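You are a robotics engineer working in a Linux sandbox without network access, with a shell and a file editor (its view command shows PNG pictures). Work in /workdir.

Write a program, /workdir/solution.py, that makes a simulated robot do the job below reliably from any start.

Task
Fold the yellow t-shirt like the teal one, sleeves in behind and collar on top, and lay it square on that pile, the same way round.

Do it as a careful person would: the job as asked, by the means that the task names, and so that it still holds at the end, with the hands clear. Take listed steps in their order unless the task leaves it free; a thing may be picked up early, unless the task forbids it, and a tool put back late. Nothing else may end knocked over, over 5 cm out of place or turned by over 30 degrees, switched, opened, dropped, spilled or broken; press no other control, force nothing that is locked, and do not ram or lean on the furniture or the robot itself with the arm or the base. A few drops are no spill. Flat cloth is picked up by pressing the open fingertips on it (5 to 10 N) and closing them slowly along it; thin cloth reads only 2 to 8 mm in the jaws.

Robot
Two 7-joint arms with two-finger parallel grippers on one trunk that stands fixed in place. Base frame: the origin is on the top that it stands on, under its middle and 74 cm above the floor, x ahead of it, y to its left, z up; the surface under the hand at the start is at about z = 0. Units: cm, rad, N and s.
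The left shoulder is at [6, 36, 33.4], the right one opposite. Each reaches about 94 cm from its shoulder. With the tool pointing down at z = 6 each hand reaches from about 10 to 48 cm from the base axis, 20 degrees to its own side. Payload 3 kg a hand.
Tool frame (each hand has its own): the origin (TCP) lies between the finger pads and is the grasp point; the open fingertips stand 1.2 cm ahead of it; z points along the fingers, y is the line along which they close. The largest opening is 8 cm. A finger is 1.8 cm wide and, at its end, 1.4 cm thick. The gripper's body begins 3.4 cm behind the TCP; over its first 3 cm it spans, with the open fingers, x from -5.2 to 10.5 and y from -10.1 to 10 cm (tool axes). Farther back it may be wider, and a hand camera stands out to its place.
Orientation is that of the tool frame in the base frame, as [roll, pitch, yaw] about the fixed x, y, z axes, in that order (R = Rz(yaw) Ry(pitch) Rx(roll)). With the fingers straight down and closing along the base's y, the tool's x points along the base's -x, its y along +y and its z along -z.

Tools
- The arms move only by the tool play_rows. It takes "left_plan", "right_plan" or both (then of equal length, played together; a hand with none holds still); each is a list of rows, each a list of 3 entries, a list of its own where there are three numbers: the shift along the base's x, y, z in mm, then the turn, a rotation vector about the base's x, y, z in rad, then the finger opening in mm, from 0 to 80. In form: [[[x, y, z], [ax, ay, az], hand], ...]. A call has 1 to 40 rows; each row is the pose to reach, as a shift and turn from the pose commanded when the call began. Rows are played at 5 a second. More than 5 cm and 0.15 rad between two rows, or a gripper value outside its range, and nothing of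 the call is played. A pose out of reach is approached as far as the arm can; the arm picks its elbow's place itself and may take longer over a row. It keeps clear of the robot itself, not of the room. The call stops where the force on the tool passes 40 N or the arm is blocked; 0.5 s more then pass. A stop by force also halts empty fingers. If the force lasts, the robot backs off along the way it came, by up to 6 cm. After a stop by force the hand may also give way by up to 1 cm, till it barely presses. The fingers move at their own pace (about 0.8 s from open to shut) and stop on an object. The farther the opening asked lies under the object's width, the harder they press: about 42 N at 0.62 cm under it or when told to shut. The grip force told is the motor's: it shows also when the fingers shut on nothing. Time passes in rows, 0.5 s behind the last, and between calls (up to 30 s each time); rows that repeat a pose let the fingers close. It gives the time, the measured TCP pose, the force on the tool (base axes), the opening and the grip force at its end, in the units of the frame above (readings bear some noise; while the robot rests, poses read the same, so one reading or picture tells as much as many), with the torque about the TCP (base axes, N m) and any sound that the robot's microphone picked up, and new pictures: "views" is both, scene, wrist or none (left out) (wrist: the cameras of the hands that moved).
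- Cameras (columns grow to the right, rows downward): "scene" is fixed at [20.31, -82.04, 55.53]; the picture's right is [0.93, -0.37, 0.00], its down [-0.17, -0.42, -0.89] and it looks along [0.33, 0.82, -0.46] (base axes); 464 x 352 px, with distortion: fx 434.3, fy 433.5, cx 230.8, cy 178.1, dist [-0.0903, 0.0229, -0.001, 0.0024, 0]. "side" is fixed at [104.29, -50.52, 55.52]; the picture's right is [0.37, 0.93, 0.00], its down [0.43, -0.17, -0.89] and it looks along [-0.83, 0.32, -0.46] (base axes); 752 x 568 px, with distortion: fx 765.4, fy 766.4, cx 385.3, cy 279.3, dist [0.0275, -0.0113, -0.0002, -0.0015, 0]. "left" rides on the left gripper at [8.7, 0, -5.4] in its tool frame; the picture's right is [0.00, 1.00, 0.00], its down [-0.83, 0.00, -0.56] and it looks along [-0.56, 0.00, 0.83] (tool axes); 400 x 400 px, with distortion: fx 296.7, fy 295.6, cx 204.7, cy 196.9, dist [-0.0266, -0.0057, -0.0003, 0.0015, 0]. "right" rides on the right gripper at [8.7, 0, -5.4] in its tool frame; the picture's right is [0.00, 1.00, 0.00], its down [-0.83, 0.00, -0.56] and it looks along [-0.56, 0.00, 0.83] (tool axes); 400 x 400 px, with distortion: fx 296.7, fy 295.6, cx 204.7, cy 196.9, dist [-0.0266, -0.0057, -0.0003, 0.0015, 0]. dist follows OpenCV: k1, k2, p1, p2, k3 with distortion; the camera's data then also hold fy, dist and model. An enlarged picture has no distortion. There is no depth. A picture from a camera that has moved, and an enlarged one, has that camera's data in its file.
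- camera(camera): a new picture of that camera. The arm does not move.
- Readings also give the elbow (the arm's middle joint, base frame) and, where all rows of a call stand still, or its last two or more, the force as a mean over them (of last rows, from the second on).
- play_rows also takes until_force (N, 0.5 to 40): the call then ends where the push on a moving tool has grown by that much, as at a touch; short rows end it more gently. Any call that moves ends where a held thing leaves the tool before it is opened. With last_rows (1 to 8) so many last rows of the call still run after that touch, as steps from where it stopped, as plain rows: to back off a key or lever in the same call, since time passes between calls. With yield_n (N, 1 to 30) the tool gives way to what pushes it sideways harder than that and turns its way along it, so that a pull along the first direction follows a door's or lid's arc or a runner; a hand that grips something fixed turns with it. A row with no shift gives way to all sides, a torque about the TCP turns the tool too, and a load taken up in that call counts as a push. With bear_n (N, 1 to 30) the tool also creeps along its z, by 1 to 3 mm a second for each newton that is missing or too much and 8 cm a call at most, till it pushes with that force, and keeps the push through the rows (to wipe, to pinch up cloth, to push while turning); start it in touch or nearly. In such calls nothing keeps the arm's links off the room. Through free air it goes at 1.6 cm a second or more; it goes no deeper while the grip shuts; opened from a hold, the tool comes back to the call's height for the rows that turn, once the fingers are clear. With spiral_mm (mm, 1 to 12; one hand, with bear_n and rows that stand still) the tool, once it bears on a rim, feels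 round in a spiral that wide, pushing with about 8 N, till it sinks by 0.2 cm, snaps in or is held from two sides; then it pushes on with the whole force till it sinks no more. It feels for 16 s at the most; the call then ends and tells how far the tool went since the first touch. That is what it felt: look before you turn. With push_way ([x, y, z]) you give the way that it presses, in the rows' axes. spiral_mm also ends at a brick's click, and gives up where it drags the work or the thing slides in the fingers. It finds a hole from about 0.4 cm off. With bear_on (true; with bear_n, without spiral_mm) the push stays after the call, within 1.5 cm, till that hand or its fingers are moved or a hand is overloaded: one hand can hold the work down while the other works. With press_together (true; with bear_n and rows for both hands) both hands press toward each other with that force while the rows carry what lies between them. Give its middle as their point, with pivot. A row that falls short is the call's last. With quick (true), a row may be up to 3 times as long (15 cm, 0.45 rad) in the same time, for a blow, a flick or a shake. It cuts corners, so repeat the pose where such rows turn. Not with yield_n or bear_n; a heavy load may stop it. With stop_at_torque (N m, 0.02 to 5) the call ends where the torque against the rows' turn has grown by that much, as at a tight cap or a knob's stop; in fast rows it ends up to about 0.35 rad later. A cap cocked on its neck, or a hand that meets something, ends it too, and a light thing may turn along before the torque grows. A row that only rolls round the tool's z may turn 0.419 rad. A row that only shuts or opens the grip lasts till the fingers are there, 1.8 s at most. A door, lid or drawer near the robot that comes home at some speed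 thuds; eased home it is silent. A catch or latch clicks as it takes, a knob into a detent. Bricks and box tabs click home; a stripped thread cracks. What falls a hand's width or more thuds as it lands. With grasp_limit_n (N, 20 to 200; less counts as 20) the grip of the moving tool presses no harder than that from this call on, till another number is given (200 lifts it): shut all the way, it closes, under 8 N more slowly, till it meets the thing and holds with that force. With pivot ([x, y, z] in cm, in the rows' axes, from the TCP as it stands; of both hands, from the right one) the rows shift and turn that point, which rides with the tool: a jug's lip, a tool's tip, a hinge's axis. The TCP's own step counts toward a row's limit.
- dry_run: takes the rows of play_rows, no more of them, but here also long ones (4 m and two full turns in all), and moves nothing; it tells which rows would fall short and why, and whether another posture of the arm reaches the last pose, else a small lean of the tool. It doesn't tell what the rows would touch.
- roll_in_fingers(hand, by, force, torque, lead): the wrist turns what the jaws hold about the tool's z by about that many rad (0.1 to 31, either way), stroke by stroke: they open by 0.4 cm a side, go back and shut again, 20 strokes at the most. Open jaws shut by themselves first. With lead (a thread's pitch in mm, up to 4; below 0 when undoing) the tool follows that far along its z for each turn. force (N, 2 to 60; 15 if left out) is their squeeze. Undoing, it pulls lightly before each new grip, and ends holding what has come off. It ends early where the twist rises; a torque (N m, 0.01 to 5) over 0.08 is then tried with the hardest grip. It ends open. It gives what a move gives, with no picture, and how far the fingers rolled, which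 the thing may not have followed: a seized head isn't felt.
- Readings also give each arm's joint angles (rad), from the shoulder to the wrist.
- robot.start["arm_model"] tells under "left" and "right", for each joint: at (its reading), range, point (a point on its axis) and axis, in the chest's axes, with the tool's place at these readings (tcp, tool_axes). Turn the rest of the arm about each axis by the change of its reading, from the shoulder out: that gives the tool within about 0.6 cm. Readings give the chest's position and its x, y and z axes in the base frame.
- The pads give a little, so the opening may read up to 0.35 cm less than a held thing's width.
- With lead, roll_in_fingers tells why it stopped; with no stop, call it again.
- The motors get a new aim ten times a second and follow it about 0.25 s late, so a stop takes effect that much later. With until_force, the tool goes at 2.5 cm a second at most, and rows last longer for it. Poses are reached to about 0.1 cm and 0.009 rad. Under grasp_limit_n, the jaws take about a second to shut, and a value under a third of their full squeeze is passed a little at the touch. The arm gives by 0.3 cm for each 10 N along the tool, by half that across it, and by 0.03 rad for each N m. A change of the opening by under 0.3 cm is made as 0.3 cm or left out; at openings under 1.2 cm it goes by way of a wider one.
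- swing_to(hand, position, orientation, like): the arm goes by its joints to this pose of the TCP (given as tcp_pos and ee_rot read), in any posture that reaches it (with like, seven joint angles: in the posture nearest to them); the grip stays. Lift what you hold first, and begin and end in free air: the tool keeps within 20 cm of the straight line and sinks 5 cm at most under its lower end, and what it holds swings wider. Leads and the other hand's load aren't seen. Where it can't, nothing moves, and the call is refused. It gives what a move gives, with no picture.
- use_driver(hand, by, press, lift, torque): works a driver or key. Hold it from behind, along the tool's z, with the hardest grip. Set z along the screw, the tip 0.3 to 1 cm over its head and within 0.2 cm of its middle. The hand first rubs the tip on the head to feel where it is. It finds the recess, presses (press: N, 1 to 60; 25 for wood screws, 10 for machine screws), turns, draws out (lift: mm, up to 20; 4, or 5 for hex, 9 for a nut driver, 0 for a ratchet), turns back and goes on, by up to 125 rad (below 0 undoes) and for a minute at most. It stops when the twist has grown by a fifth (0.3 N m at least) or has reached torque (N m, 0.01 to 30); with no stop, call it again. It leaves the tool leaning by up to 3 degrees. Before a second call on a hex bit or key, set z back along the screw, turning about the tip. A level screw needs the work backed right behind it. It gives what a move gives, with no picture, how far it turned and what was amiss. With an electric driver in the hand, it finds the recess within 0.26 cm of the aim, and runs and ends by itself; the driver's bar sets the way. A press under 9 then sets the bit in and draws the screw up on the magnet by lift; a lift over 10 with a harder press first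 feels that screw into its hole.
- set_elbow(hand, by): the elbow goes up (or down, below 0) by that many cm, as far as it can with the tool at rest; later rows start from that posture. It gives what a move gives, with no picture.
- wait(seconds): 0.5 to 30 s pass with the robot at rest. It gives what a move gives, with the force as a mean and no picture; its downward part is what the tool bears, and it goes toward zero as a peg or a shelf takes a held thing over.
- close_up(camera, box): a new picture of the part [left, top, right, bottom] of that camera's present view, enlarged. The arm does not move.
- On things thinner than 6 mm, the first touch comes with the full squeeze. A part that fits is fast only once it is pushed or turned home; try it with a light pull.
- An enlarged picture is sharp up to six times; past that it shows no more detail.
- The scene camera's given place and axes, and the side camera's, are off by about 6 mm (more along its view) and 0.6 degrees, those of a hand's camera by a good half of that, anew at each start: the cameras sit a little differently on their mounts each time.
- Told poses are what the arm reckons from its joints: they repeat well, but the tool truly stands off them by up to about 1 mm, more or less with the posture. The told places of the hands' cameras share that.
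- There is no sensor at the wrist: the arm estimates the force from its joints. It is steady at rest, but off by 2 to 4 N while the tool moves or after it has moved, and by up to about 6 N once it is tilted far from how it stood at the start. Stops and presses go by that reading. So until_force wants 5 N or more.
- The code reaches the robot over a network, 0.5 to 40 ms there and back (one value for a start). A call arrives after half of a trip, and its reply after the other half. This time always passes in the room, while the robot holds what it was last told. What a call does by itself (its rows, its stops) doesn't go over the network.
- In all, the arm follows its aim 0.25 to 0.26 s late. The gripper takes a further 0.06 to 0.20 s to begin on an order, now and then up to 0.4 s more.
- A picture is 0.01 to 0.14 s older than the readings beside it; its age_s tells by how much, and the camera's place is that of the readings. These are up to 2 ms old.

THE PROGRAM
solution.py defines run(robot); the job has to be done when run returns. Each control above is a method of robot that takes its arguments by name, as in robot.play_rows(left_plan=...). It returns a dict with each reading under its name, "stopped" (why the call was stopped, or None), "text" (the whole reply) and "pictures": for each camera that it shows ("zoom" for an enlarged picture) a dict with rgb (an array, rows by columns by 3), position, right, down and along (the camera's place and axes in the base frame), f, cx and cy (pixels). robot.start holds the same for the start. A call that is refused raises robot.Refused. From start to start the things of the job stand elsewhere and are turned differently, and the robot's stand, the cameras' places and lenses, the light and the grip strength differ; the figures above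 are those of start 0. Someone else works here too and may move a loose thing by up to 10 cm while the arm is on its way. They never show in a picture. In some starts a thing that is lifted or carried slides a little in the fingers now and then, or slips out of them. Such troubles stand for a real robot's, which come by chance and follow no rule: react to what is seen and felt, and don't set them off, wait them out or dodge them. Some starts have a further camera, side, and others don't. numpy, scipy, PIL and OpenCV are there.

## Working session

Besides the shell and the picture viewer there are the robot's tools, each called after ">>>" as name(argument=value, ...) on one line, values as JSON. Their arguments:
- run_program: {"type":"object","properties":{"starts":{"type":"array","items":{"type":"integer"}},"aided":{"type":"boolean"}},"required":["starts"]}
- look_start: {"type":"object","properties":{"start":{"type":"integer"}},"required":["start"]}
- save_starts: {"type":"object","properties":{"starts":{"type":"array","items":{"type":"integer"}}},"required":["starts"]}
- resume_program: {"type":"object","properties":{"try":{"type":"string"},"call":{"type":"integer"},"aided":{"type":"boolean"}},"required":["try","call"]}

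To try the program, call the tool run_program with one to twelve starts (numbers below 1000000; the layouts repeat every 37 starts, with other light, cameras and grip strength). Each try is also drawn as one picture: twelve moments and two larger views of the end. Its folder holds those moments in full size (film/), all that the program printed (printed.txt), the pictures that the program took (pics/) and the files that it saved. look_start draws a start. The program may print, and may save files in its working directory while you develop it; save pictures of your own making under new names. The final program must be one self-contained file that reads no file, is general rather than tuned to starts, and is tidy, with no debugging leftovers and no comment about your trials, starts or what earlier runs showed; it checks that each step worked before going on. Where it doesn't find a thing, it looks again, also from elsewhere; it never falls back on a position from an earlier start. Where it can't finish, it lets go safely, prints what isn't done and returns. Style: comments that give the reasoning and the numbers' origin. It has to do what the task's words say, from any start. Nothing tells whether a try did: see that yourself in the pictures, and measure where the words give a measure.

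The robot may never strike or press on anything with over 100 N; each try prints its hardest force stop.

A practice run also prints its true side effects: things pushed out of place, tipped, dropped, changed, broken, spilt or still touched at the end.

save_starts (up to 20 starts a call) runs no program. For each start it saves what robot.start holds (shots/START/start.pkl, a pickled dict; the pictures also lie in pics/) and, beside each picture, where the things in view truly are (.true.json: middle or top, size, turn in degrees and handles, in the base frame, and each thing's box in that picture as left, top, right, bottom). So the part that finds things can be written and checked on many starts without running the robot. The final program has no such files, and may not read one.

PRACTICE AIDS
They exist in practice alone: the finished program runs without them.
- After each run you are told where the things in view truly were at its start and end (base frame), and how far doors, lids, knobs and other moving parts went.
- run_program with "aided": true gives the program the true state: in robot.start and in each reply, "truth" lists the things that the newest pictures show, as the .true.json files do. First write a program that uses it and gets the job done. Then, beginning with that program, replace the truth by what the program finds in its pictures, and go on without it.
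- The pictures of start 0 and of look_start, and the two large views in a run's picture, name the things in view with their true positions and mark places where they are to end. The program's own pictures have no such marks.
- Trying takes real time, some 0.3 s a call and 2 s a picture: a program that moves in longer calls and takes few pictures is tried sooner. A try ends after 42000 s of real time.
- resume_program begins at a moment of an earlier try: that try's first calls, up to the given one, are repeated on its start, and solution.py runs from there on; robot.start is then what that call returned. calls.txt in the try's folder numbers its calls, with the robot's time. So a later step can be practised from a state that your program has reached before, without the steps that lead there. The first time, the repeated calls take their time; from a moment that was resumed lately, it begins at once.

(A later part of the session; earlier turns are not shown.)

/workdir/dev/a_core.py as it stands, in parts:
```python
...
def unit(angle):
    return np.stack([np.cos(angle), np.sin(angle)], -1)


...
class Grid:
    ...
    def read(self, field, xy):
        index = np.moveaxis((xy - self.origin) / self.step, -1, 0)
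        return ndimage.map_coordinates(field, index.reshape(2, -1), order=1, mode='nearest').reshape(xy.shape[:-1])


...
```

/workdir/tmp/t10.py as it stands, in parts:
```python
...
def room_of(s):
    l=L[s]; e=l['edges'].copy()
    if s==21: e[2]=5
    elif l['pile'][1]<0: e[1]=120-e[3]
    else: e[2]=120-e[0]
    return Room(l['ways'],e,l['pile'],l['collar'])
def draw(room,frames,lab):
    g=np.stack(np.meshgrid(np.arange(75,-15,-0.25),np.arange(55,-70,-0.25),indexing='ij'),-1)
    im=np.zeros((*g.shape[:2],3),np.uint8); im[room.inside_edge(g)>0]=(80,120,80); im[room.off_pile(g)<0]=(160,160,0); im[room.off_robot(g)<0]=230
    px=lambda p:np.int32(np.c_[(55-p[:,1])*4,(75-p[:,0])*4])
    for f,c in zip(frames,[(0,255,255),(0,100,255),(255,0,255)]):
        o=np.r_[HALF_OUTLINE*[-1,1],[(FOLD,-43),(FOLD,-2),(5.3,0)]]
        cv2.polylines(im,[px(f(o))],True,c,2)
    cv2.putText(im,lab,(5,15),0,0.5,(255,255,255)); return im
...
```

```bash
cd /workdir; cat dev/x4.py; cat tmp/mock.py
```

```text
def changed(p, z=None, grip=None):
    p = np.array(p, float)
    if z is not None: p[2] = z
    if grip is not None: p[6] = grip
    return p


def stops_of(poses, **extra):
    return [dict({h: p[k] for h, p in poses.items()}, **extra) for k in range(len(next(iter(poses.values()))))]


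def swing(start, goal, base, t):
    """A pose between two, round the arm's own base."""
    p = start + t * (goal - start)
    a, b = start[:2] - base, goal[:2] - base
    r = length(a) + t * (length(b) - length(a))
    p[:2] = base + r * unit(bearing(a) + t * wrap(bearing(b) - bearing(a)))
    p[6] = goal[6]
    return p


def carry(a0, b0, a1, b1, count=3):
    """Points between two holds that keep the hands' distance."""
    t = np.arange(1, count + 1)[:, None] / (count + 1)
    a, b = a0 + t * (a1 - a0), b0 + t * (b1 - b0)
    d0, d1 = (b0 - a0)[:2], (b1 - a1)[:2]
    half = (length(d0) + t * (length(d1) - length(d0))) / 2 * unit(bearing(d0) + t[:, 0] * wrap(bearing(d1) - bearing(d0)))
    middle = (a + b)[:, :2] / 2
    a[:, :2], b[:, :2] = middle - half, middle + half
    return a, b


PARK = {h: pose((32, 48 * SIDE[h]), 42, -SIDE[h] * 0.8, grip=80) for h in HANDS}


class Job:
    def __init__(s, robot):
        s.robot = robot; s.A = Arms(robot)

    def transit(s, goal):
        A = s.A
        now = {h: A.now(h) for h in goal}
        up = {h: changed(p, max(p[2], 14)) for h, p in now.items()}
        top = {h: changed(p, max(p[2], 12)) for h, p in goal.items()}
        def leg(a, b): return [{h: swing(a[h], b[h], BASE[h], t) for h in a} for t in (0.34, 0.67, 1)]
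        first = [up] if any(p[2] < 13 for p in now.values()) else []
        yield first + leg(up, top)
        mid = {h: swing(up[h], top[h], BASE[h], 0.5) for h in goal}
        for h in mid: mid[h][:2] = BASE[h] + 38 * unit(bearing(mid[h][:2] - BASE[h]) + SIDE[h] * 0.35); mid[h][2] = 35; mid[h][4:6] = 0
        yield first + leg(up, mid) + leg(mid, top)

    def route(s, goal, then=()):
        for way in s.transit(goal):
            if s.A.can(*way, *then): return way
        return None

    def go(s, goal, **o):
        way = s.route(goal) or next(s.transit(goal))
        return s.A.move(*way, **o)

    def look(s, target, tag=''):
        goal = {h: camera_pose(np.array([target[0] * 0.5 + 15, target[1] * 0.6 + 27 * SIDE[h], 56]), [*target[:2], 0]) for h in HANDS}
        s.go(goal, views='wrist')
        s.pics = list(s.A.reading['pictures'].values()); s.y = LOG.truth(s.A.reading, 'LOOK ' + tag)
        s.grid = Grid(target, 45, 0.25)
        m = [s.grid.sample(p, is_yellow(p['rgb']) | is_print(p['rgb']), 0.6) for p in s.pics]
        s.mask = ndimage.binary_fill_holes(largest(ndimage.gaussian_filter(sum(m) / len(m), 2) > 0.5))
        s.pts = s.grid.xy[s.mask]

    def pinch(s, poses, opening, way, z=2.2, others={}):
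        A = s.A
        A.move(*way, {h: changed(p, z + 3, opening) for h, p in poses.items()}, dict({h: changed(p, z, opening) for h, p in poses.items()}, speed=8))
        A.play({h: [changed(p, z, opening)] * 2 + [changed(p, z, 0)] * 2 for h, p in poses.items()}, bear_n=7, push_way=[0, 0, -1])

    def release(s, hands, opening=35):
        n = {h: s.A.now(h) for h in hands}
        s.A.move(dict({h: changed(p, grip=opening) for h, p in n.items()}), {h: changed(p, p[2] + 11, opening) for h, p in n.items()})

    def two(s, options, opening, z=2.2, speed=20, tag=''):
        """options: (cost, tracks, info); the first keyframe is the pinch"""
        rated = sorted(((c + pc, poses, info) for c, tracks, info in options for pc, poses in [s.room.plan(tracks)]), key=lambda r: r[0])
        for cost, poses, info in rated[:8]:
            stops = stops_of(poses, speed=speed)
            way = s.route({h: changed(stops[0][h], grip=opening) for h in HANDS}, stops)
            LOG(tag, 'cost', round(cost, 2), info, 'ok' if way else 'NO')
            if way: break
        else:
            cost, poses, info = rated[0]; stops = stops_of(poses, speed=speed)
            way = next(s.transit({h: changed(stops[0][h], grip=opening) for h in HANDS}))
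        s.pinch({h: stops[0][h] for h in HANDS}, opening, way, z)
        return stops[1:], info


def is_print(rgb):
    h, s, v = hsv(rgb)
    return ((h < 16) | (h > 345) | ((h > 85) & (h < 150))) & (s > 0.5) & (v > 0.1)


def lay_from(a0, b0, a, b):
    """pinch points a0, b0 (xy) -> lift -> carry -> lay keyframes a, b"""
    a0, b0 = np.append(a0, 1.5), np.append(b0, 1.5)
    a1, b1 = a0 + [0, 0, 20], b0 + [0, 0, 20]
    ca, cb = carry(a1 + [0, 0, 22], b1 + [0, 0, 18], a[0], b[0], 2)
    return np.vstack([a0, a1, ca, a]), np.vstack([b0, b1, cb, b])


def run(robot):
    k = STARTS.index(START)
    J = Job(robot); A = J.A; y = LOG.truth(robot.start)
    teal = [t for t in robot.start['truth'] if 'teal' in t['name']][0]
    A.move(dict(left=camera_pose(np.array([33, 24, 72]), [40, 24, 0]), right=camera_pose(np.array([33, -24, 72]), [40, -24, 0])), views='wrist')
    ways, edges = find_table(list(A.reading['pictures'].values()))
    room = J.room = Room(ways, edges, teal['centre'][:2], np.radians(teal['yaw'] + 90))
    B = berths(room, 50)
    second = (1, 0, 3)[k % 3]; opening = (30, 22)[(k // 3) % 2]
    LOG('second', second, 'opening', opening)
    tip = np.array(y['own_corners'][2][:2]); d = direction(np.array(y['centre'][:2]) - tip)
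    one = [(*(tip + d), 1.5, bearing(d))]
    holder = min(HANDS, key=lambda h: room.plan({h: one, OTHER[h]: [PARK[OTHER[h]]]})[0]); free = OTHER[holder]
    berth = B[0]
    if second == 1:
        berth = ([b for b in B if b[3][0][1] == holder and b[1].sign == -1] or [b for b in B if b[3][0][1] == holder] or B)[0]
    F = berth[1]; LOG('berth', round(berth[0], 2), F([0, -21.5]).round(), round(np.degrees(F.angle)), F.sign, 'holder', holder)
    e = 1 if berth[3][0][1] == holder else -1
    C = lambda x, t, z: np.append(F([x, -21.5 + e * t]), z)
    head = F.angle + (np.pi if e > 0 else 0)
    track = one + [(*(tip + d), 22, bearing(d)), (*C(0, -8, 56), head), (*C(0, -14, 49), head), (*C(0, 19, 22 if second != 1 else 16), head)]
    _, p = room.plan({holder: track[:2], free: [PARK[free]]}); g = p[holder]
    _, p = room.plan({holder: track[2:], free: [PARK[free]]}); c = p[holder]
    J.pinch({holder: g[0]}, 35, J.route({holder: changed(g[0], grip=35), free: PARK[free]}) or [{holder: changed(g[0], 12, 35)}], 1.8)
    A.move({holder: g[1]}, {holder: changed(g[1], 40)}, *[{holder: q} for q in c])
    cam = C(0, -26, 45); J.go({free: camera_pose(cam, C(0, -8, 0))}, views='wrist'); y = LOG.truth(A.reading, 'CONE')
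    tip = np.array(y['own_corners'][second][:2])
    d = direction(A.now(holder)[:2] - tip) if second != 1 else direction(direction(A.now(holder)[:2] - tip) * 0.5 + direction(np.array(y['own_corners'][0][:2]) - tip) * 0.5 + direction(np.array(y['centre'][:2]) - tip))
    _, p = room.plan({free: [(*(tip + 1.2 * d), 1.5, head + np.pi)], holder: [A.now(holder)]}); g = p[free][0]
    J.pinch({free: g}, 35, J.route({free: changed(g, grip=35)}) or [{free: changed(g, 12, 35)}], 1.8)
    if second == 1:
        a, b = lay_track(F)
    else:
        span = 47 if second == 0 else 43
        a, b = (np.array([C(x, t * span / 2, z) for x, z in ((-34, 35), (-14, 17), (2, 5), (7, 2.2))]) for t in (1, -1))
    ca, cb = carry(A.now(holder)[:3] + [0, 0, 15], g[:3] + [0, 0, 25], a[0], b[0], 2)
    _, p = room.plan(facing(holder, np.vstack([ca, a]), np.vstack([cb, b])))
    st = stops_of(p, speed=20); A.can(*st)
    A.move({free: changed(g, 12)}, *st[:3], views='both'); LOG.truth(A.reading, 'HANG')
    A.move(*st[3:]); J.release(HANDS)
    centre = F([0, -21.5]); J.look(centre, 'first')
    side = 1 if second == 1 else 0
    for cycle in range(2):
        c = np.array(J.y['own_corners'])[:, :2]; neck = np.array(J.y['neck'][:2])
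        if side and (F.sign == (-1 if side == 1 else 1)): break
        side = 1 if side == 2 else 2
        S, H = (c[2], c[1]) if side == 1 else (c[3], c[0])
        mid = J.pts.mean(0)
        S = S + 1.2 * direction(mid - S); H = H + 1.4 * direction(mid - H)
        options = []
        for b in B[:14]:
            wrong = b[1].sign != (-1 if side == 1 else 1)
            options.append((b[0] - b[3][0][0] + 3 * wrong, facing(b[3][0][1], *lay_from(S, H, *lay_track(b[1]))), (b[1], wrong)))
        st, (F, wrong) = J.two(options, opening, tag='LAY')
        LOG('berth', F([0, -21.5]).round(), round(np.degrees(F.angle)), F.sign, 'origin', F.origin.round(1))
        A.move(*st[:4], views='both'); LOG.truth(A.reading, 'HANG')
        A.move(*st[4:-3], *[dict(q, speed=12) for q in st[-3:]], views='wrist'); J.release(HANDS)
        centre = F([0, -21.5]); J.look(centre, 'laid')
    # far fold
    c = np.array(J.y['own_corners'])[:, :2]; neck = np.array(J.y['neck'][:2])
    S, H = (c[3], c[0]) if side == 1 else (c[2], c[1])
    q = F.local(J.pts); ys = np.arange(-38, -8, 1.0); xs = np.array([q[abs(q[:, 1] - v) < 0.5, 0].max(initial=0) for v in ys])
    sl, x0 = np.polyfit(ys, xs, 1); up = direction(F([x0, 0]) - F([x0 - sl, -1]))
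    G = Frame(F([x0, 0]), bearing(up), F.sign); G = Frame(G([-FOLD, G.local(J.pts)[:, 1].max()]), G.angle, G.sign)
    ls, lh = G.local(S) + [1.0, -0.4], G.local(H) + [1.0, 1.2]; LOG('far corners', ls.round(1), lh.round(1), 'neck', G.local(neck).round(1), 'slope', round(sl, 3))
    a, b = [lift(G, [(x, v, 1.5), (x * 0.7 - 0.3 * FOLD, v, 1.5 + 0.6 * (-x - FOLD)), (-FOLD, v, 1.5 + 0.85 * (-x - FOLD)), (-x - 2 * FOLD, v, 2.5)]) for x, v in (ls, lh)]
    st, _ = J.two([(0, facing(h, a, b), h) for h in HANDS], opening, speed=12, tag='FAR')
    A.move(*st, views='wrist'); J.release(HANDS); J.look(centre, 'strip')
    # half fold
    q = G.local(J.pts); top, bottom = q[:, 1].max(), np.percentile(q[:, 1], 0.5)
    band = lambda v: q[abs(q[:, 1] - v) < 1, 0]
    tm = (band(top - 6).max() + band(top - 6).min()) / 2; tw = np.ptp(band(top - 6)) / 2; bm = (band(bottom + 3).max() + band(bottom + 3).min()) / 2
    LOG('strip top', round(top, 1), 'bottom', round(bottom, 1), 'widths', [round(np.ptp(band(v)), 1) for v in np.linspace(top - 5, bottom + 2, 6)])
    ends = []
    for sg in (1, -1):
        x = tm + sg * (tw - 1.8); v0 = q[abs(q[:, 0] - x) < 0.5, 1].max() - 1.5; v1 = bottom + (top - v0) - 2
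        r = (v0 - v1) / 2
        ends.append(lift(G, [(x + (bm - tm) * t, v0 + (v1 - v0) * t, z) for t, z in ((0, 1.5), (0.2, 0.6 * r), (0.5, 0.88 * r), (0.8, 0.6 * r), (1, 3.2))]))
    st, _ = J.two([(0, facing(h, *ends), h) for h in HANDS], 40, z=2.5, speed=16, tag='HALF')
    A.move(*st, views='wrist'); J.release(HANDS, 40); centre = G([0, -32]); J.look(centre, 'packet')
    # transfer
    q = G.local(J.pts); LOG('packet', np.ptp(q, axis=0).round(1))
    v = k // 3; opening = (40, 60, 60, 40)[v]; across = v == 3
    x = (np.percentile(q[:, 0], 1) + np.percentile(q[:, 0], 99)) / 2; fold = q[abs(q[:, 0] - x) < 2, 1].max()
    inset = (1.2, 2.0, 1.5, 1.5)[v]
    g = G([x, fold - inset]); P = Frame(room.pile, room.collar, 1); L = 22.9 - inset
    head0 = G.angle + np.pi; head1 = head0 + wrap(room.collar - head0)
    track = [(*g, 2, head0), (*G([x, fold - inset - 2]), 14, head0), (*G([x, fold - 8]), 30, head0)] + [(*P([0, 11.45 - t]), 4.2 + z, head1) for t, z in ((-8, 26), (-6, L - 2), (4, L - 4), (L - 7, 8), (L, 2.6))]
    tw = (0, np.pi) if across else (-np.pi / 2, np.pi / 2)
    cost, hand, p = min(((c, h, p) for h in HANDS for c, p in [room.plan({h: track, OTHER[h]: [PARK[OTHER[h]]]}, tw, True)]), key=lambda r: r[0])
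    p = p[hand]; LOG('transfer', hand, round(cost, 2), p[:, 3:6].round(2).tolist())
    if v == 2: p[0, 4:6] += 0.2 * unit(head0 + np.pi)
    way = J.route({hand: changed(p[0], grip=opening), OTHER[hand]: PARK[OTHER[hand]]}, [{hand: q} for q in p]) or next(J.transit({hand: changed(p[0], grip=opening), OTHER[hand]: PARK[OTHER[hand]]}))
    J.pinch({hand: p[0]}, opening, way, 3.0)
    A.move(*[{hand: q, 'speed': 15} for q in p[1:3]], views='both')
    if hand == 'right': J.go({'left': camera_pose(np.array([*(p[2][:2] + [-5, 38]), 32]), p[2][:3] - [0, 0, 12])}, views='wrist')
    A.move({hand: p[3]}, *[{hand: q, 'speed': 12} for q in p[4:]], views='both'); J.release([hand], opening)
    J.go({hand: camera_pose(np.array([*room.pile, 48]) + [4, 0, 0], [*room.pile, 0], yaw=bearing(room.pile - BASE[hand]))}, views='both'); LOG.truth(A.reading, 'END')


STARTS = [0, 31, 4, 7, 9, 11, 12, 14, 17, 21, 26, 3]
import sys,os,pickle,time,numpy as np,cv2
from scipy.spatial.transform import Rotation as R
sys.path.insert(0,'/workdir')
L=pickle.load(open('/workdir/tmp/layouts.pkl','rb')); L[25].update(ways=L[26]['ways'],edges=L[26]['edges'])
class Refused(Exception): pass
class Mock:
    Refused=Refused
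    def __init__(s,n,sol):
        s.sol=sol; d=pickle.load(open(f'/workdir/shots/{n%37}/start.pkl','rb')); s.l=L[n%37]; s.t=0; s.cam=d['pictures']['left']
        s.e=s.l['edges'].copy()
        if n%37==21: s.e[2]=5
        elif s.l['pile'][1]<0: s.e[1]=120-s.e[3]
        else: s.e[2]=120-s.e[0]
        s.p={h:np.array(d[h+'_tcp_pos']) for h in('left','right')}; s.r={h:R.from_euler('xyz',d[h+'_ee_rot']) for h in s.p}; s.w={h:8.0 for h in s.p}
        s.y=dict(s.l['heap']); s.poly=np.array(s.y['corners'])[:,:2]; s.start=dict(d,truth=s.truth()); s.pinches=0
    def truth(s): return [s.y,dict(name='folded teal t-shirt',centre=[*s.l['pile'],3.1],yaw=np.degrees(s.l['collar'])-90)]
    def pic(s,h,box=None):
        M=s.r[h].as_matrix(); c=dict(position=s.p[h]+M@[8.7,0,-5.4],right=M@[0,1,0],down=M@[-.829,0,-.56],along=M@[-.56,0,.829],f=296.7,cx=200,cy=200)
        if box is not None:
            k=400/(box[2]-box[0]); c.update(f=c['f']*k,cx=(200-box[0])*k,cy=(200-box[1])*k)
        v,u=np.indices((400,400)); d=c['along']+((u-c['cx'])/c['f'])[...,None]*c['right']+((v-c['cy'])/c['f'])[...,None]*c['down']
        P=(c['position']+d*(-c['position'][2]/np.minimum(d[...,2:],-1e-3)))[...,:2]
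        im=np.zeros((400,400,3),np.uint8); im[:]=(120,100,80); im[(P@s.l['ways'].T<s.e).all(-1)]=(90,120,95)
        def fill(poly,z,col):
            u,v=s.sol.project(c,np.c_[poly,np.full(len(poly),z)]); cv2.fillPoly(im,[np.int32(np.c_[u,v])],col)
        a=s.l['collar']; ax=np.array([[np.cos(a),np.sin(a)],[-np.sin(a),np.cos(a)]])
        fill(s.l['pile']+np.array([(11.4,5),(10,9.4),(-11.4,9.4),(-11.4,-9.4),(10,-9.4),(11.4,-5),(9.5,0)])@ax,4,(40,120,125)); fill(s.poly,0.3,(190,160,50))
        return dict(c,rgb=im)
    def reply(s,cams=()):
        o=dict(time_s=s.t,stopped=None,text='',pictures={h:s.pic(h) for h in cams},truth=s.truth())
        for h in s.p: o.update({h+'_tcp_pos':s.p[h].round(2).tolist(),h+'_ee_rot':s.r[h].as_euler('xyz').tolist(),h+'_width':s.w[h],h+'_force':[0,0,0]})
        return o
    def dry_run(s,**k): return dict(text='every row is in reach')
    def camera(s,camera): return s.reply([camera])
    def close_up(s,camera,box): return dict(s.reply(),pictures=dict(zoom=s.pic(camera,box)))
    def wait(s,seconds): s.t+=seconds; return s.reply()
    def play_rows(s,views=None,**k):
        hs=[h for h in s.p if h+'_plan' in k]; opened=[]
        for h in hs:
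            rows=k[h+'_plan']; assert 1<=len(rows)<=40
            last=(np.zeros(3),R.identity())
            for a,b,g in rows:
                a=np.array(a)/10; b=R.from_rotvec(b); assert 0<=g<=80
                assert np.linalg.norm(a-last[0])<=5*(3 if k.get('quick') else 1) and (b*last[1].inv()).magnitude()<=0.15*(3 if k.get('quick') else 1),('row',a-last[0],(b*last[1].inv()).magnitude())
                last=(a,b)
            if s.w[h]<1 and g>10: opened.append(s.p[h].copy())
            s.p[h]=s.p[h]+a; s.r[h]=b*s.r[h]; s.w[h]=max(g/10,0.4)
            if 'bear_n' in k: s.p[h][2]=1.5
        s.t+=len(rows)*0.2+0.5+(2.5 if 'bear_n' in k else 0)
        if opened: s.released(opened)
        return s.reply(hs if views in('wrist','both') else ())
    def released(s,pts): pass
def go(n,cls=Mock):
    d=f'/workdir/tmp/mock/x_start{n}'; os.makedirs(d,exist_ok=True); os.chdir(d)
    if os.path.exists('log.txt'): os.remove('log.txt')
    sys.modules.pop('solution',None); import solution
    m=cls(n,solution); t=time.time(); solution.run(m); print(n,'sim',round(m.t),'cpu',round(time.time()-t,1))
class Flat(Mock):
    def released(s,pts):
        S=s.sol; fr=sys._getframe(2)
        while fr and 'F' not in fr.f_locals: fr=fr.f_back
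        F=fr.f_locals['F']; s.poly=F(np.r_[S.HALF_OUTLINE*[-1,1],[(9.45,-43),(9.45,-2),(5.3,0)]])
        s.y=dict(s.y,own_corners=[[*F(p),0] for p in((-16.3,-43),(-16.3,-43),(-24,-11),(-24,-11))],neck=[*F([0,-2]),0])
if __name__=='__main__':
    for n in sys.argv[1:]: go(int(n),Flat)
```

```bash
cd /workdir; which gcc cc g++ clang tcc rustc go 2>/dev/null; cat tmp/t10.py; cat tmp/stages.py; cat tmp/lg.py; cat tmp/util.py; cat tmp/mont.py; python3 -c "
import pickle,numpy as np
L=pickle.load(open('tmp/layouts.pkl','rb'))
for k in range(37):
    l=L[k]; print(k,np.round(l['pile'],0),round(np.degrees(l['collar'])),np.round(np.degrees(np.arctan2(l['ways'][0,1],l['ways'][0,0]))),l['edges'],np.round(l['heap']['centre'][:2]),round(l['heap']['yaw']))
"
```

```text
import sys,pickle,time
exec(''.join(open(f'dev/{n}.py').read() for n in ('a_core','b_arms','c_plan','d_shirt')))
L=pickle.load(open('tmp/layouts.pkl','rb'))
L[25].update(ways=L[26]['ways'],edges=L[26]['edges'])
def room_of(s):
    l=L[s]; e=l['edges'].copy()
    if s==21: e[2]=5
    elif l['pile'][1]<0: e[1]=120-e[3]
    else: e[2]=120-e[0]
    return Room(l['ways'],e,l['pile'],l['collar'])
def draw(room,frames,lab):
    g=np.stack(np.meshgrid(np.arange(75,-15,-0.25),np.arange(55,-70,-0.25),indexing='ij'),-1)
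    im=np.zeros((*g.shape[:2],3),np.uint8); im[room.inside_edge(g)>0]=(80,120,80); im[room.off_pile(g)<0]=(160,160,0); im[room.off_robot(g)<0]=230
    px=lambda p:np.int32(np.c_[(55-p[:,1])*4,(75-p[:,0])*4])
    for f,c in zip(frames,[(0,255,255),(0,100,255),(255,0,255)]):
        o=np.r_[HALF_OUTLINE*[-1,1],[(FOLD,-43),(FOLD,-2),(5.3,0)]]
        cv2.polylines(im,[px(f(o))],True,c,2)
    cv2.putText(im,lab,(5,15),0,0.5,(255,255,255)); return im
if __name__=='__main__':
    ims=[]
    for s in map(int,sys.argv[1:]):
        room=room_of(s); t=time.time(); B=berths(room); t=time.time()-t
        # best of the other chirality
        other=[b for b in B if (b[1].sign*SIDE[b[3][0][1]])!=(B[0][1].sign*SIDE[B[0][3][0][1]])][:1]
        for b in B[:1]+other: print(s,round(t,1),round(b[0],2),round(b[2],2),[(round(float(c),2),h[0]) for c,h in b[3]],b[1]([0,-21.5]).round(),round(np.degrees(b[1].angle)),b[1].sign)
        ims.append(draw(room,[b[1] for b in B[:1]+other],str(s)))
    cv2.imwrite('tmp/a.png',np.vstack([np.hstack(ims[i:i+3]) for i in range(0,len(ims),3)]))
import sys,glob,os,numpy as np,cv2
sys.path.insert(0,'/workdir/dev'); sys.path.insert(0,'/workdir/tmp')
from a_core import *
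import util
def looks(d):
    out=[]
    for f in sorted(glob.glob(d+'/pics/*_left.png'))[2:]:
        r=f.replace('_left','_right')
        if os.path.exists(r):
            a,b=util.loadpic(f),util.loadpic(r)
            if min(a['position'][2],b['position'][2])>53 and max(a['position'][2],b['position'][2])<60 and a['along'][2]<-0.8 and not os.path.exists(f.replace('_left','_scene')): out.append((os.path.basename(f)[:3],a,b))
    return out
def view(a,b,c,half=32,res=0.16,z=0.5):
    n=int(2*half/res); g=(np.arange(n)*res-half)
    P=np.array(c)+(-g)[:,None,None]*unit(0.)+g[None,:,None]*unit(-np.pi/2)
    u,v=project(a,np.dstack([P,np.full((n,n),z)])); im=cv2.remap(a['rgb'],u,v,cv2.INTER_CUBIC)
    return np.ascontiguousarray(np.clip(im*(150/np.percentile(im,80)),0,255).astype(np.uint8))
if __name__=='__main__':
    rows=[]
    for d in sys.argv[1:]:
        ims=[]
        for n,a,b in looks(d):
            g=Grid((35,-5),45,0.5); m=largest(g.sample(a,is_yellow(a['rgb']),0.5)>0.5); p=g.xy[m]; c=(p.max(0)+p.min(0))/2 if len(p) else (35,0)
            im=view(a,b,c); cv2.putText(im,d.split('_start')[1]+' '+n,(4,14),0,0.5,(255,255,255)); ims.append(im)
        rows+=ims
    cols=4; rows+=[np.zeros_like(rows[0])]*(-len(rows)%cols)
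    cv2.imwrite('/workdir/tmp/a.png',np.vstack([np.hstack(rows[i:i+cols]) for i in range(0,len(rows),cols)])[:,:,::-1])
import sys,re
for f in sys.argv[1:]:
    print('==',f)
    for l in open(f+'/log.txt'):
        l=l.rstrip()
        l=re.sub(r' real=\d+','',l); l=re.sub(r', -?0\.0, -?0\.0\]',']',l); l=re.sub(r' F\[[^\]]*\]','',l); l=l.replace(', ',',').replace("{'views': 'wrist'}",'').replace("{'views': 'both'}",'').replace("{'bear_n': 7,'push_way': [0,0,-1]}",'BEAR'); l=re.sub(r'<[^>]*>','',l); l=l.replace('np.float64','')
        print(l[:230])
import pickle, json, numpy as np, cv2
def project(cam,P):
    P=np.asarray(P,float)
    d=P-np.asarray(cam['position'])
    z=d@np.asarray(cam['along']); x=d@np.asarray(cam['right'])/z; y=d@np.asarray(cam['down'])/z
    k=cam.get('dist')
    r2=x*x+y*y
    if k is not None:
        s=1+k[0]*r2+k[1]*r2*r2+k[4]*r2**3
        x,y=x*s+2*k[2]*x*y+k[3]*(r2+2*x*x), y*s+k[2]*(r2+2*y*y)+2*k[3]*x*y
    u=cam['f']*x+cam['cx']; v=cam.get('fy',cam['f'])*y+cam['cy']
    bad=(z<=1)|(r2>1.5)
    return np.where(bad,-1e4,u),np.where(bad,-1e4,v)
def top(cam,x0=-60,x1=100,y0=-90,y1=90,res=0.25,z=0):
    xs=np.arange(x1,x0,-res); ys=np.arange(y1,y0,-res)
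    X,Y=np.meshgrid(xs,ys,indexing='ij')
    u,v=project(cam,np.stack([X,Y,np.full_like(X,z)],-1))
    return cv2.remap(cam['rgb'],u.astype(np.float32),v.astype(np.float32),cv2.INTER_LINEAR)
def loadpic(p):
    c=json.load(open(p[:-4]+'.json')); c['rgb']=cv2.imread(p)[:,:,::-1].copy(); return c
import sys,cv2,numpy as np
def mont(files,out,cols=4,h=400):
    ims=[]
    for f in files:
        im=cv2.imread(f)
        if im is None: continue
        s=h/im.shape[0]; im=cv2.resize(im,(int(im.shape[1]*s),h),interpolation=cv2.INTER_AREA if s<1 else cv2.INTER_CUBIC)
        p=f.split('/'); lab=(p[1].split('_',1)[-1].replace('start','s')+' ' if len(p)>2 else '')+p[-1][:-4]
        cv2.putText(im,lab,(4,14),0,0.45,(0,0,0),3); cv2.putText(im,lab,(4,14),0,0.45,(255,255,255),1); ims.append(im)
    rows=[np.hstack(ims[i:i+cols]) for i in range(0,len(ims),cols)]
    W=max(r.shape[1] for r in rows)
    cv2.imwrite(out,np.vstack([np.pad(r,((0,0),(0,W-r.shape[1]),(0,0))) for r in rows]))
if __name__=='__main__': mont(sys.argv[3:],'/workdir/tmp/a.png',int(sys.argv[1]),int(sys.argv[2]))Traceback (most recent call last):
  File "<string>", line 5, in <module>
    l=L[k]; print(k,np.round(l['pile'],0),round(np.degrees(l['collar'])),np.round(np.degrees(np.arctan2(l['ways'][0,1],l['ways'][0,0]))),l['edges'],np.round(l['heap']['centre'][:2]),round(l['heap']['yaw']))
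                                                                                                                                                                                            ~~~~~~~~~^^^^^^^
KeyError: 'yaw'
```

```bash
cd /workdir; cat > tmp/t11.py <<'E'
import sys
sys.argv=['x']
exec(open('tmp/t10.py').read().split("if __name__")[0])
ims=[]
for s in range(37):
    room=room_of(s); im=draw(room,[],str(s)); px=lambda p:np.int32(np.c_[(55-p[:,1])*4,(75-p[:,0])*4])
    cv2.polylines(im,[px(np.array(L[s]['heap']['corners'])[:,:2])],True,(0,255,255),2)
    cv2.circle(im,tuple(px(np.array(L[s]['heap']['own_corners'])[2:3,:2])[0]),6,(0,0,255),-1)
    cv2.circle(im,tuple(px((room.pile+9*unit(room.collar))[None])[0]),8,(255,255,255),-1)
    im=cv2.resize(im,None,fx=0.5,fy=0.5,interpolation=cv2.INTER_AREA); cv2.putText(im,str(s),(5,30),0,0.7,(255,255,255),2); ims.append(im)
ims+=[0*ims[0]]*(-len(ims)%7)
cv2.imwrite('tmp/a.png',np.vstack([np.hstack(ims[i:i+7]) for i in range(0,len(ims),7)]))
E
python3 tmp/t11.py
```

```text
(no output)
```

View /workdir/tmp/a.png

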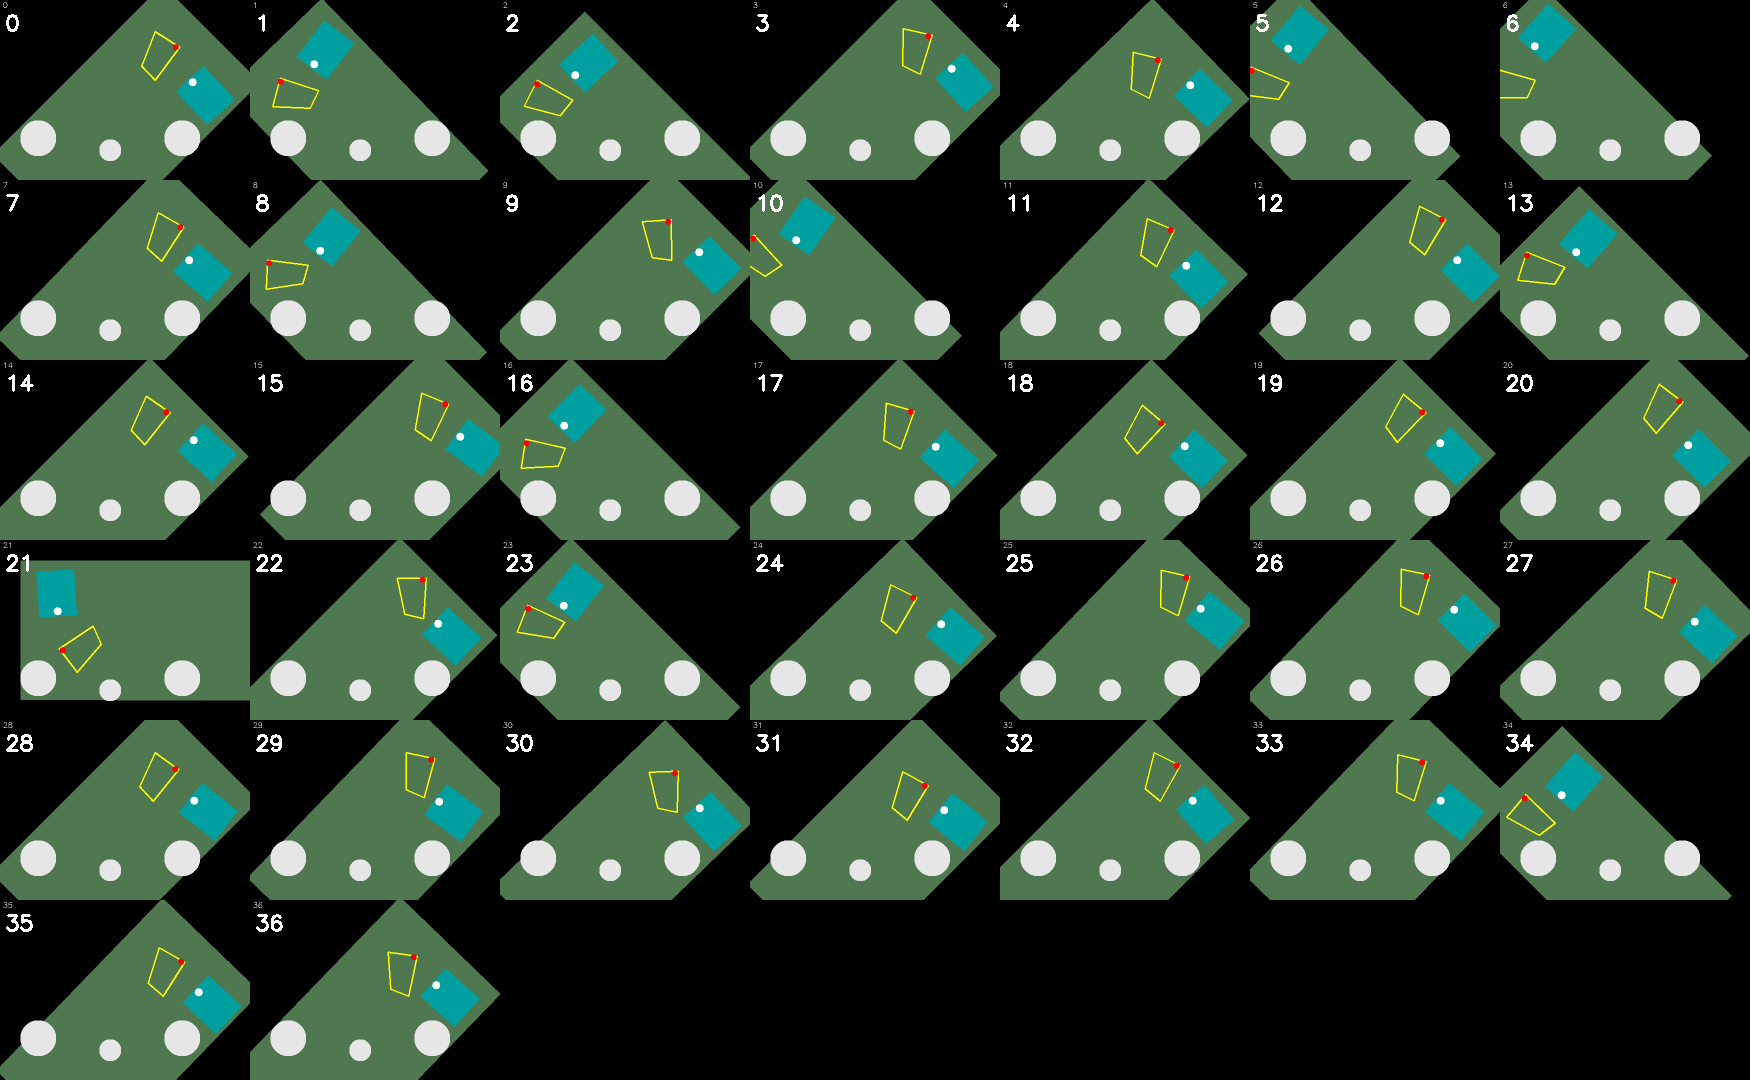

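```bash
cd /workdir; ls runs | tr '\n' ' '; grep -l "left the tool" runs/*/log.txt; grep -h "left the tool\|slid\|slip" runs/*/log.txt | cut -c1-260 | head -20; python3 tmp/lg.py runs/010_start4 | head -70
```

```text
002_start1 004_start0 005_start0 005_start11 005_start19 005_start7 006_start1 006_start10 006_start13 006_start2 006_start21 006_start3 006_start31 006_start4 006_start5 006_start6 006_start8 006_start9 007_start132 007_start21 007_start58 007_start95 008_start0 008_start11 008_start12 008_start14 008_start15 008_start17 008_start18 008_start19 008_start3 008_start4 008_start7 008_start9 009_start132 009_start169 009_start206 009_start21 009_start58 009_start95 010_start0 010_start11 010_start12 010_start14 010_start17 010_start21 010_start26 010_start3 010_start31 010_start4 010_start7 010_start9 runs/010_start14/log.txt
runs/010_start31/log.txt
m9 t=41.6 real=1444 rows=14 l:[15.8, 0.9, 14.4, -0.2, -0.5, 0.1] F[-0.6, -0.7, 0.6] w0.58 ERR21.2 r:[51.3, -29.3, 14.6, 1.9, 0.0, -0.0] F[-0.5, -0.7, 0.7] w0.0 ERR21.5  stopped in row 8 (right hand): the held thing left the tool; the commanded pose is now the 
m15 t=64.2 real=1902 rows=37 l:[32.4, -0.3, 20.2, -1.8, -0.0, -0.0] F[-1.2, -0.9, -1.6] w0.35 ERR23.9 r:[42.9, -24.9, 24.1, 1.8, 0.0, 0.0] F[-1.8, 1.2, -0.5] w0.0 ERR23.0 {'views': 'wrist'} stopped in row 11 (right hand): the held thing left the tool; the comm
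== runs/010_start4
 TRUTH [[32.4,-21.1,0.2],[40.9,-24.4,0.2],[44.9,-23.8,0.1],[28.6,-15.6,0.1]] neck [45.6,-11.0,0.2] open 0.21 top 7.3
m1 t=3.0 rows=11 l:[38.0,24.0,63.1,-0.0,-0.5,0.0] w8.0 r:[38.1,-24.0,63.1,0.0,-0.5,0.0] w8.0 
second 3 opening 30
berth 0.41 [40. -6.] 130 1 holder right
m2 t=13.7 rows=25 l:[32.0,47.9,42.0,-0.8] w8.0 r:[44.2,-23.1,1.8,2.4] w3.48
m3 t=19.8 rows=4 r:[44.3,-23.1,1.5,2.4] w0.6 BEAR
m4 t=26.3 rows=29 r:[52.0,-20.7,21.7,2.3] w0.28
m5 t=29.2 rows=11 l:[27.9,8.3,37.8,-0.9,-0.1,0.2] w8.0 
CONE TRUTH [[30.6,5.8,0.2],[41.7,-3.8,1.5],[52.3,-21.2,20.1],[32.8,10.1,0.1]] neck [44.7,-10.6,0.2] open 0.26 top 22.2
m6 t=31.8 rows=10 l:[33.6,9.0,2.0,-0.9] w3.44
m7 t=37.9 rows=4 l:[33.4,9.0,1.9,-0.9] w0.64 BEAR
m8 t=42.3 rows=18 l:[0.7,-11.5,34.8,-0.4,-0.5,0.2] w0.36 r:[27.7,-44.3,35.0,2.3] w0.28 
HANG TRUTH [[2.4,-17.4,3.8],[22.7,-40.1,4.9],[28.1,-44.8,33.4],[-1.1,-10.7,33.6]] neck [13.5,-27.8,21.8] open 0.19 top 35.8
m9 t=46.0 rows=15 l:[31.6,15.0,2.2,-0.4] w0.32 r:[59.2,-18.0,2.2,2.3] w0.28
m10 t=47.5 rows=4 l:[31.6,15.0,13.2,-0.4] w3.52 r:[59.2,-17.9,13.2,2.3] w3.48
m11 t=50.5 rows=12 l:[36.4,15.4,49.8,-1.4,-0.0,0.1] w8.0 r:[36.6,-23.2,49.0,1.4,-0.0,-0.2] w8.0 
LOOK first TRUTH [[12.3,-7.6,0.5],[32.6,-31.8,0.2],[59.1,-19.4,0.8],[30.9,16.4,0.7]] neck [37.2,-7.1,0.2] open 0.72 top 3.4
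LAY cost 0.42 (.Frame object at 0x7f039c65ff50>,False) ok
m12 t=55.1 rows=16 l:[31.1,15.2,2.1,-2.2] w3.0 r:[13.8,-7.4,2.3,0.9,-0.2,-0.2] w3.04
m13 t=61.2 rows=4 l:[31.1,15.1,1.8,-2.2] w0.36 ERR0.4 r:[14.0,-7.4,1.7,0.9,-0.2,-0.2] w0.2 ERR0.5 BEAR
berth [40. -6.] 130 1 origin [26.2 10.5]
m14 t=65.8 rows=20 l:[12.9,-15.8,48.8,-1.1,-0.1,0.3] w0.36 r:[26.5,-43.9,41.8,2.0] w0.2 
HANG TRUTH [[26.7,-44.6,40.2],[22.6,-42.7,10.3],[16.0,-23.7,2.5],[11.2,-14.9,47.3]] neck [9.3,-18.4,22.7] open 0.13 top 49.2
m15 t=73.0 rows=32 l:[30.3,-0.8,2.4,-0.6] w0.36 r:[55.8,-19.2,2.5,2.5] w0.24 
m16 t=74.7 rows=4 l:[30.3,-0.8,13.4,-0.6] w3.44 r:[55.8,-19.2,13.6,2.5] w3.52
m17 t=77.2 rows=10 l:[36.3,15.4,49.7,-1.4,-0.0,0.1] w8.0 r:[36.5,-23.0,49.1,1.4,-0.0,-0.2] w7.96 
LOOK laid TRUTH [[55.5,-20.2,0.5],[40.6,-31.4,1.0],[22.3,-16.8,0.1],[29.8,0.7,0.5]] neck [33.0,2.1,0.2] open 0.54 top 4.9
far corners [-17.6 -10.1] [-13.8 -31.5] neck [ 1.9 -2.7] slope -0.032
FAR cost 0.16 left ok
m18 t=81.7 rows=19 l:[23.4,-16.5,2.2,-0.7] w2.96 r:[40.9,-29.9,2.2,3.0,-0.2,0.0] w2.96
m19 t=87.9 rows=4 l:[23.4,-16.5,1.7,-0.7] w0.4 ERR0.5 r:[40.9,-29.8,1.6,3.0,-0.2,0.0] w0.28 ERR0.6 BEAR
m20 t=90.6 rows=11 l:[35.5,-5.6,2.6,-1.0] w0.4 r:[46.9,-24.1,2.3,2.6] w0.28 
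m21 t=93.7 rows=4 l:[35.5,-5.4,13.1,-1.0] w3.52 ERR0.5 r:[46.9,-24.1,13.3,2.6] w3.48
m22 t=96.7 rows=12 l:[36.4,15.4,49.8,-1.4,-0.0,0.1] w7.96 r:[36.5,-23.1,49.2,1.4,-0.0,-0.2] w8.0 
LOOK strip TRUTH [[55.2,-20.7,0.5],[45.9,-25.4,1.6],[33.0,-6.7,4.3],[30.3,1.1,0.5]] neck [33.5,2.3,0.2] open 0.42 top 5.4
strip top -0.3 bottom -34.6 widths [(18.9),(19.3),(18.1),(18.2),(18.2),(18.1)]
   dry 29 left hand would fall short: row 28 (row 28: the arm would meet the other arm; short by 2.1 cm and 0.017 rad; another posture of the arm reaches the last pose)
HALF cost 0.06 left ok
m23 t=101.9 rows=19 l:[37.9,6.8,2.5,-2.1] w3.96 r:[29.1,-7.3,2.5,1.0] w4.0
m24 t=105.2 rows=4 l:[38.0,6.7,2.2,-2.1] w0.48 r:[29.2,-7.3,2.5,1.0] w0.6 BEAR
m25 t=108.9 rows=15 l:[58.7,-17.4,3.0,-2.7] w0.48 r:[43.5,-24.8,3.2,0.4,0.2,0.1] w0.56 
m26 t=110.8 rows=4 l:[58.7,-17.3,13.9,-2.7] w3.96 r:[43.5,-24.8,14.1,0.5,0.2,0.1] w3.96
m27 t=113.9 rows=12 l:[43.1,6.1,50.6,-1.3] w7.96 r:[44.1,-33.3,48.7,1.1,-0.1,-0.2] w7.96 
LOOK packet TRUTH [[54.7,-19.8,0.5],[46.5,-25.5,1.0],[45.9,-21.5,0.9],[51.5,-14.8,4.7]] neck [48.7,-11.6,3.8] open 0.21 top 7.3
packet [22.8 17.2]
transfer right 1.84 [[0.73],[0.73],[0.73],[2.37],[2.37],[2.37,-0.18,0.17],[2.37,-0.18,0.17],[2.37,-0.18,0.17]]
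   dry 46 right hand would fall short: row 37,38,39,40 (row 37: the arm would meet the robot's body; short by 4.5 cm and 0.0 rad; another posture of the arm reaches the last pose)
   dry 54 right hand would fall short: row 37,39,40 (row 37: the arm would meet the robot's body; short by 0.9 cm and 0.0 rad; another posture of the arm reaches the last pose)
m28 t=117.8 rows=16 l:[32.0,47.9,42.0,-0.8] w7.96 r:[44.0,-11.2,3.0,0.7] w3.96
m29 t=120.5 rows=4 r:[44.0,-11.2,2.3,0.7] w0.4 ERR0.7 BEAR
m30 t=123.1 rows=10 r:[48.4,-16.3,29.8,0.7] w0.4 
m31 t=125.7 rows=10 l:[44.8,11.6,32.7,-1.4,0.1,-0.6] w7.96 
m32 t=133.3 rows=32 r:[24.9,-48.2,13.3,2.4,-0.2,0.2] w0.36 ERR10.4 
     | right hand out of reach,approached as far as the arm can: row 28 (row 28: the arm would meet the robot's body; short by 1.5 cm and 0.0 rad)
m33 t=135.0 rows=4 r:[24.8,-48.2,24.3,2.4,-0.2,0.2] w3.96
m34 t=140.4 rows=24 r:[33.1,-48.5,38.4,-0.5,-0.6,0.3] w7.96 
END TRUTH [[29.3,-37.9,4.3],[36.3,-39.6,1.1],[36.5,-36.7,0.1],[38.0,-37.5,2.2]] neck [39.1,-31.3,0.7] open 0.28 top 8.7
```

```bash
cd /workdir; python3 tmp/stages.py runs/010_start4 runs/010_start11 runs/010_start0 runs/010_start7 runs/010_start12 runs/010_start26; ls runs/010_start4 runs/010_start4/pics | tr '\n' ' '
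```

```text
runs/010_start4: calls.txt film film.png log.txt pics printed.txt solution.py  runs/010_start4/pics: 000_left.json 000_left.png 000_right.json 000_right.png 000_scene.json 000_scene.png 000_side.json 000_side.png 001_left.json 001_left.png 001_right.json 001_right.png 011_left.json 011_left.png 018_left.json 018_left.png 018_right.json 018_right.png 018_scene.json 018_scene.png 023_left.json 023_left.png 023_right.json 023_right.png 029_left.json 029_left.png 029_right.json 029_right.png 029_scene.json 029_scene.png 030_left.json 030_left.png 030_right.json 030_right.png 034_left.json 034_left.png 034_right.json 034_right.png 040_left.json 040_left.png 040_right.json 040_right.png 044_left.json 044_left.png 044_right.json 044_right.png 050_left.json 050_left.png 050_right.json 050_right.png 054_left.json 054_left.png 054_right.json 054_right.png 060_right.json 060_right.png 060_scene.json 060_scene.png 062_left.json 062_left.png 063_right.json 063_right.png 063_scene.json 063_scene.png 066_right.json 066_right.png 066_scene.json 066_scene.png 
```

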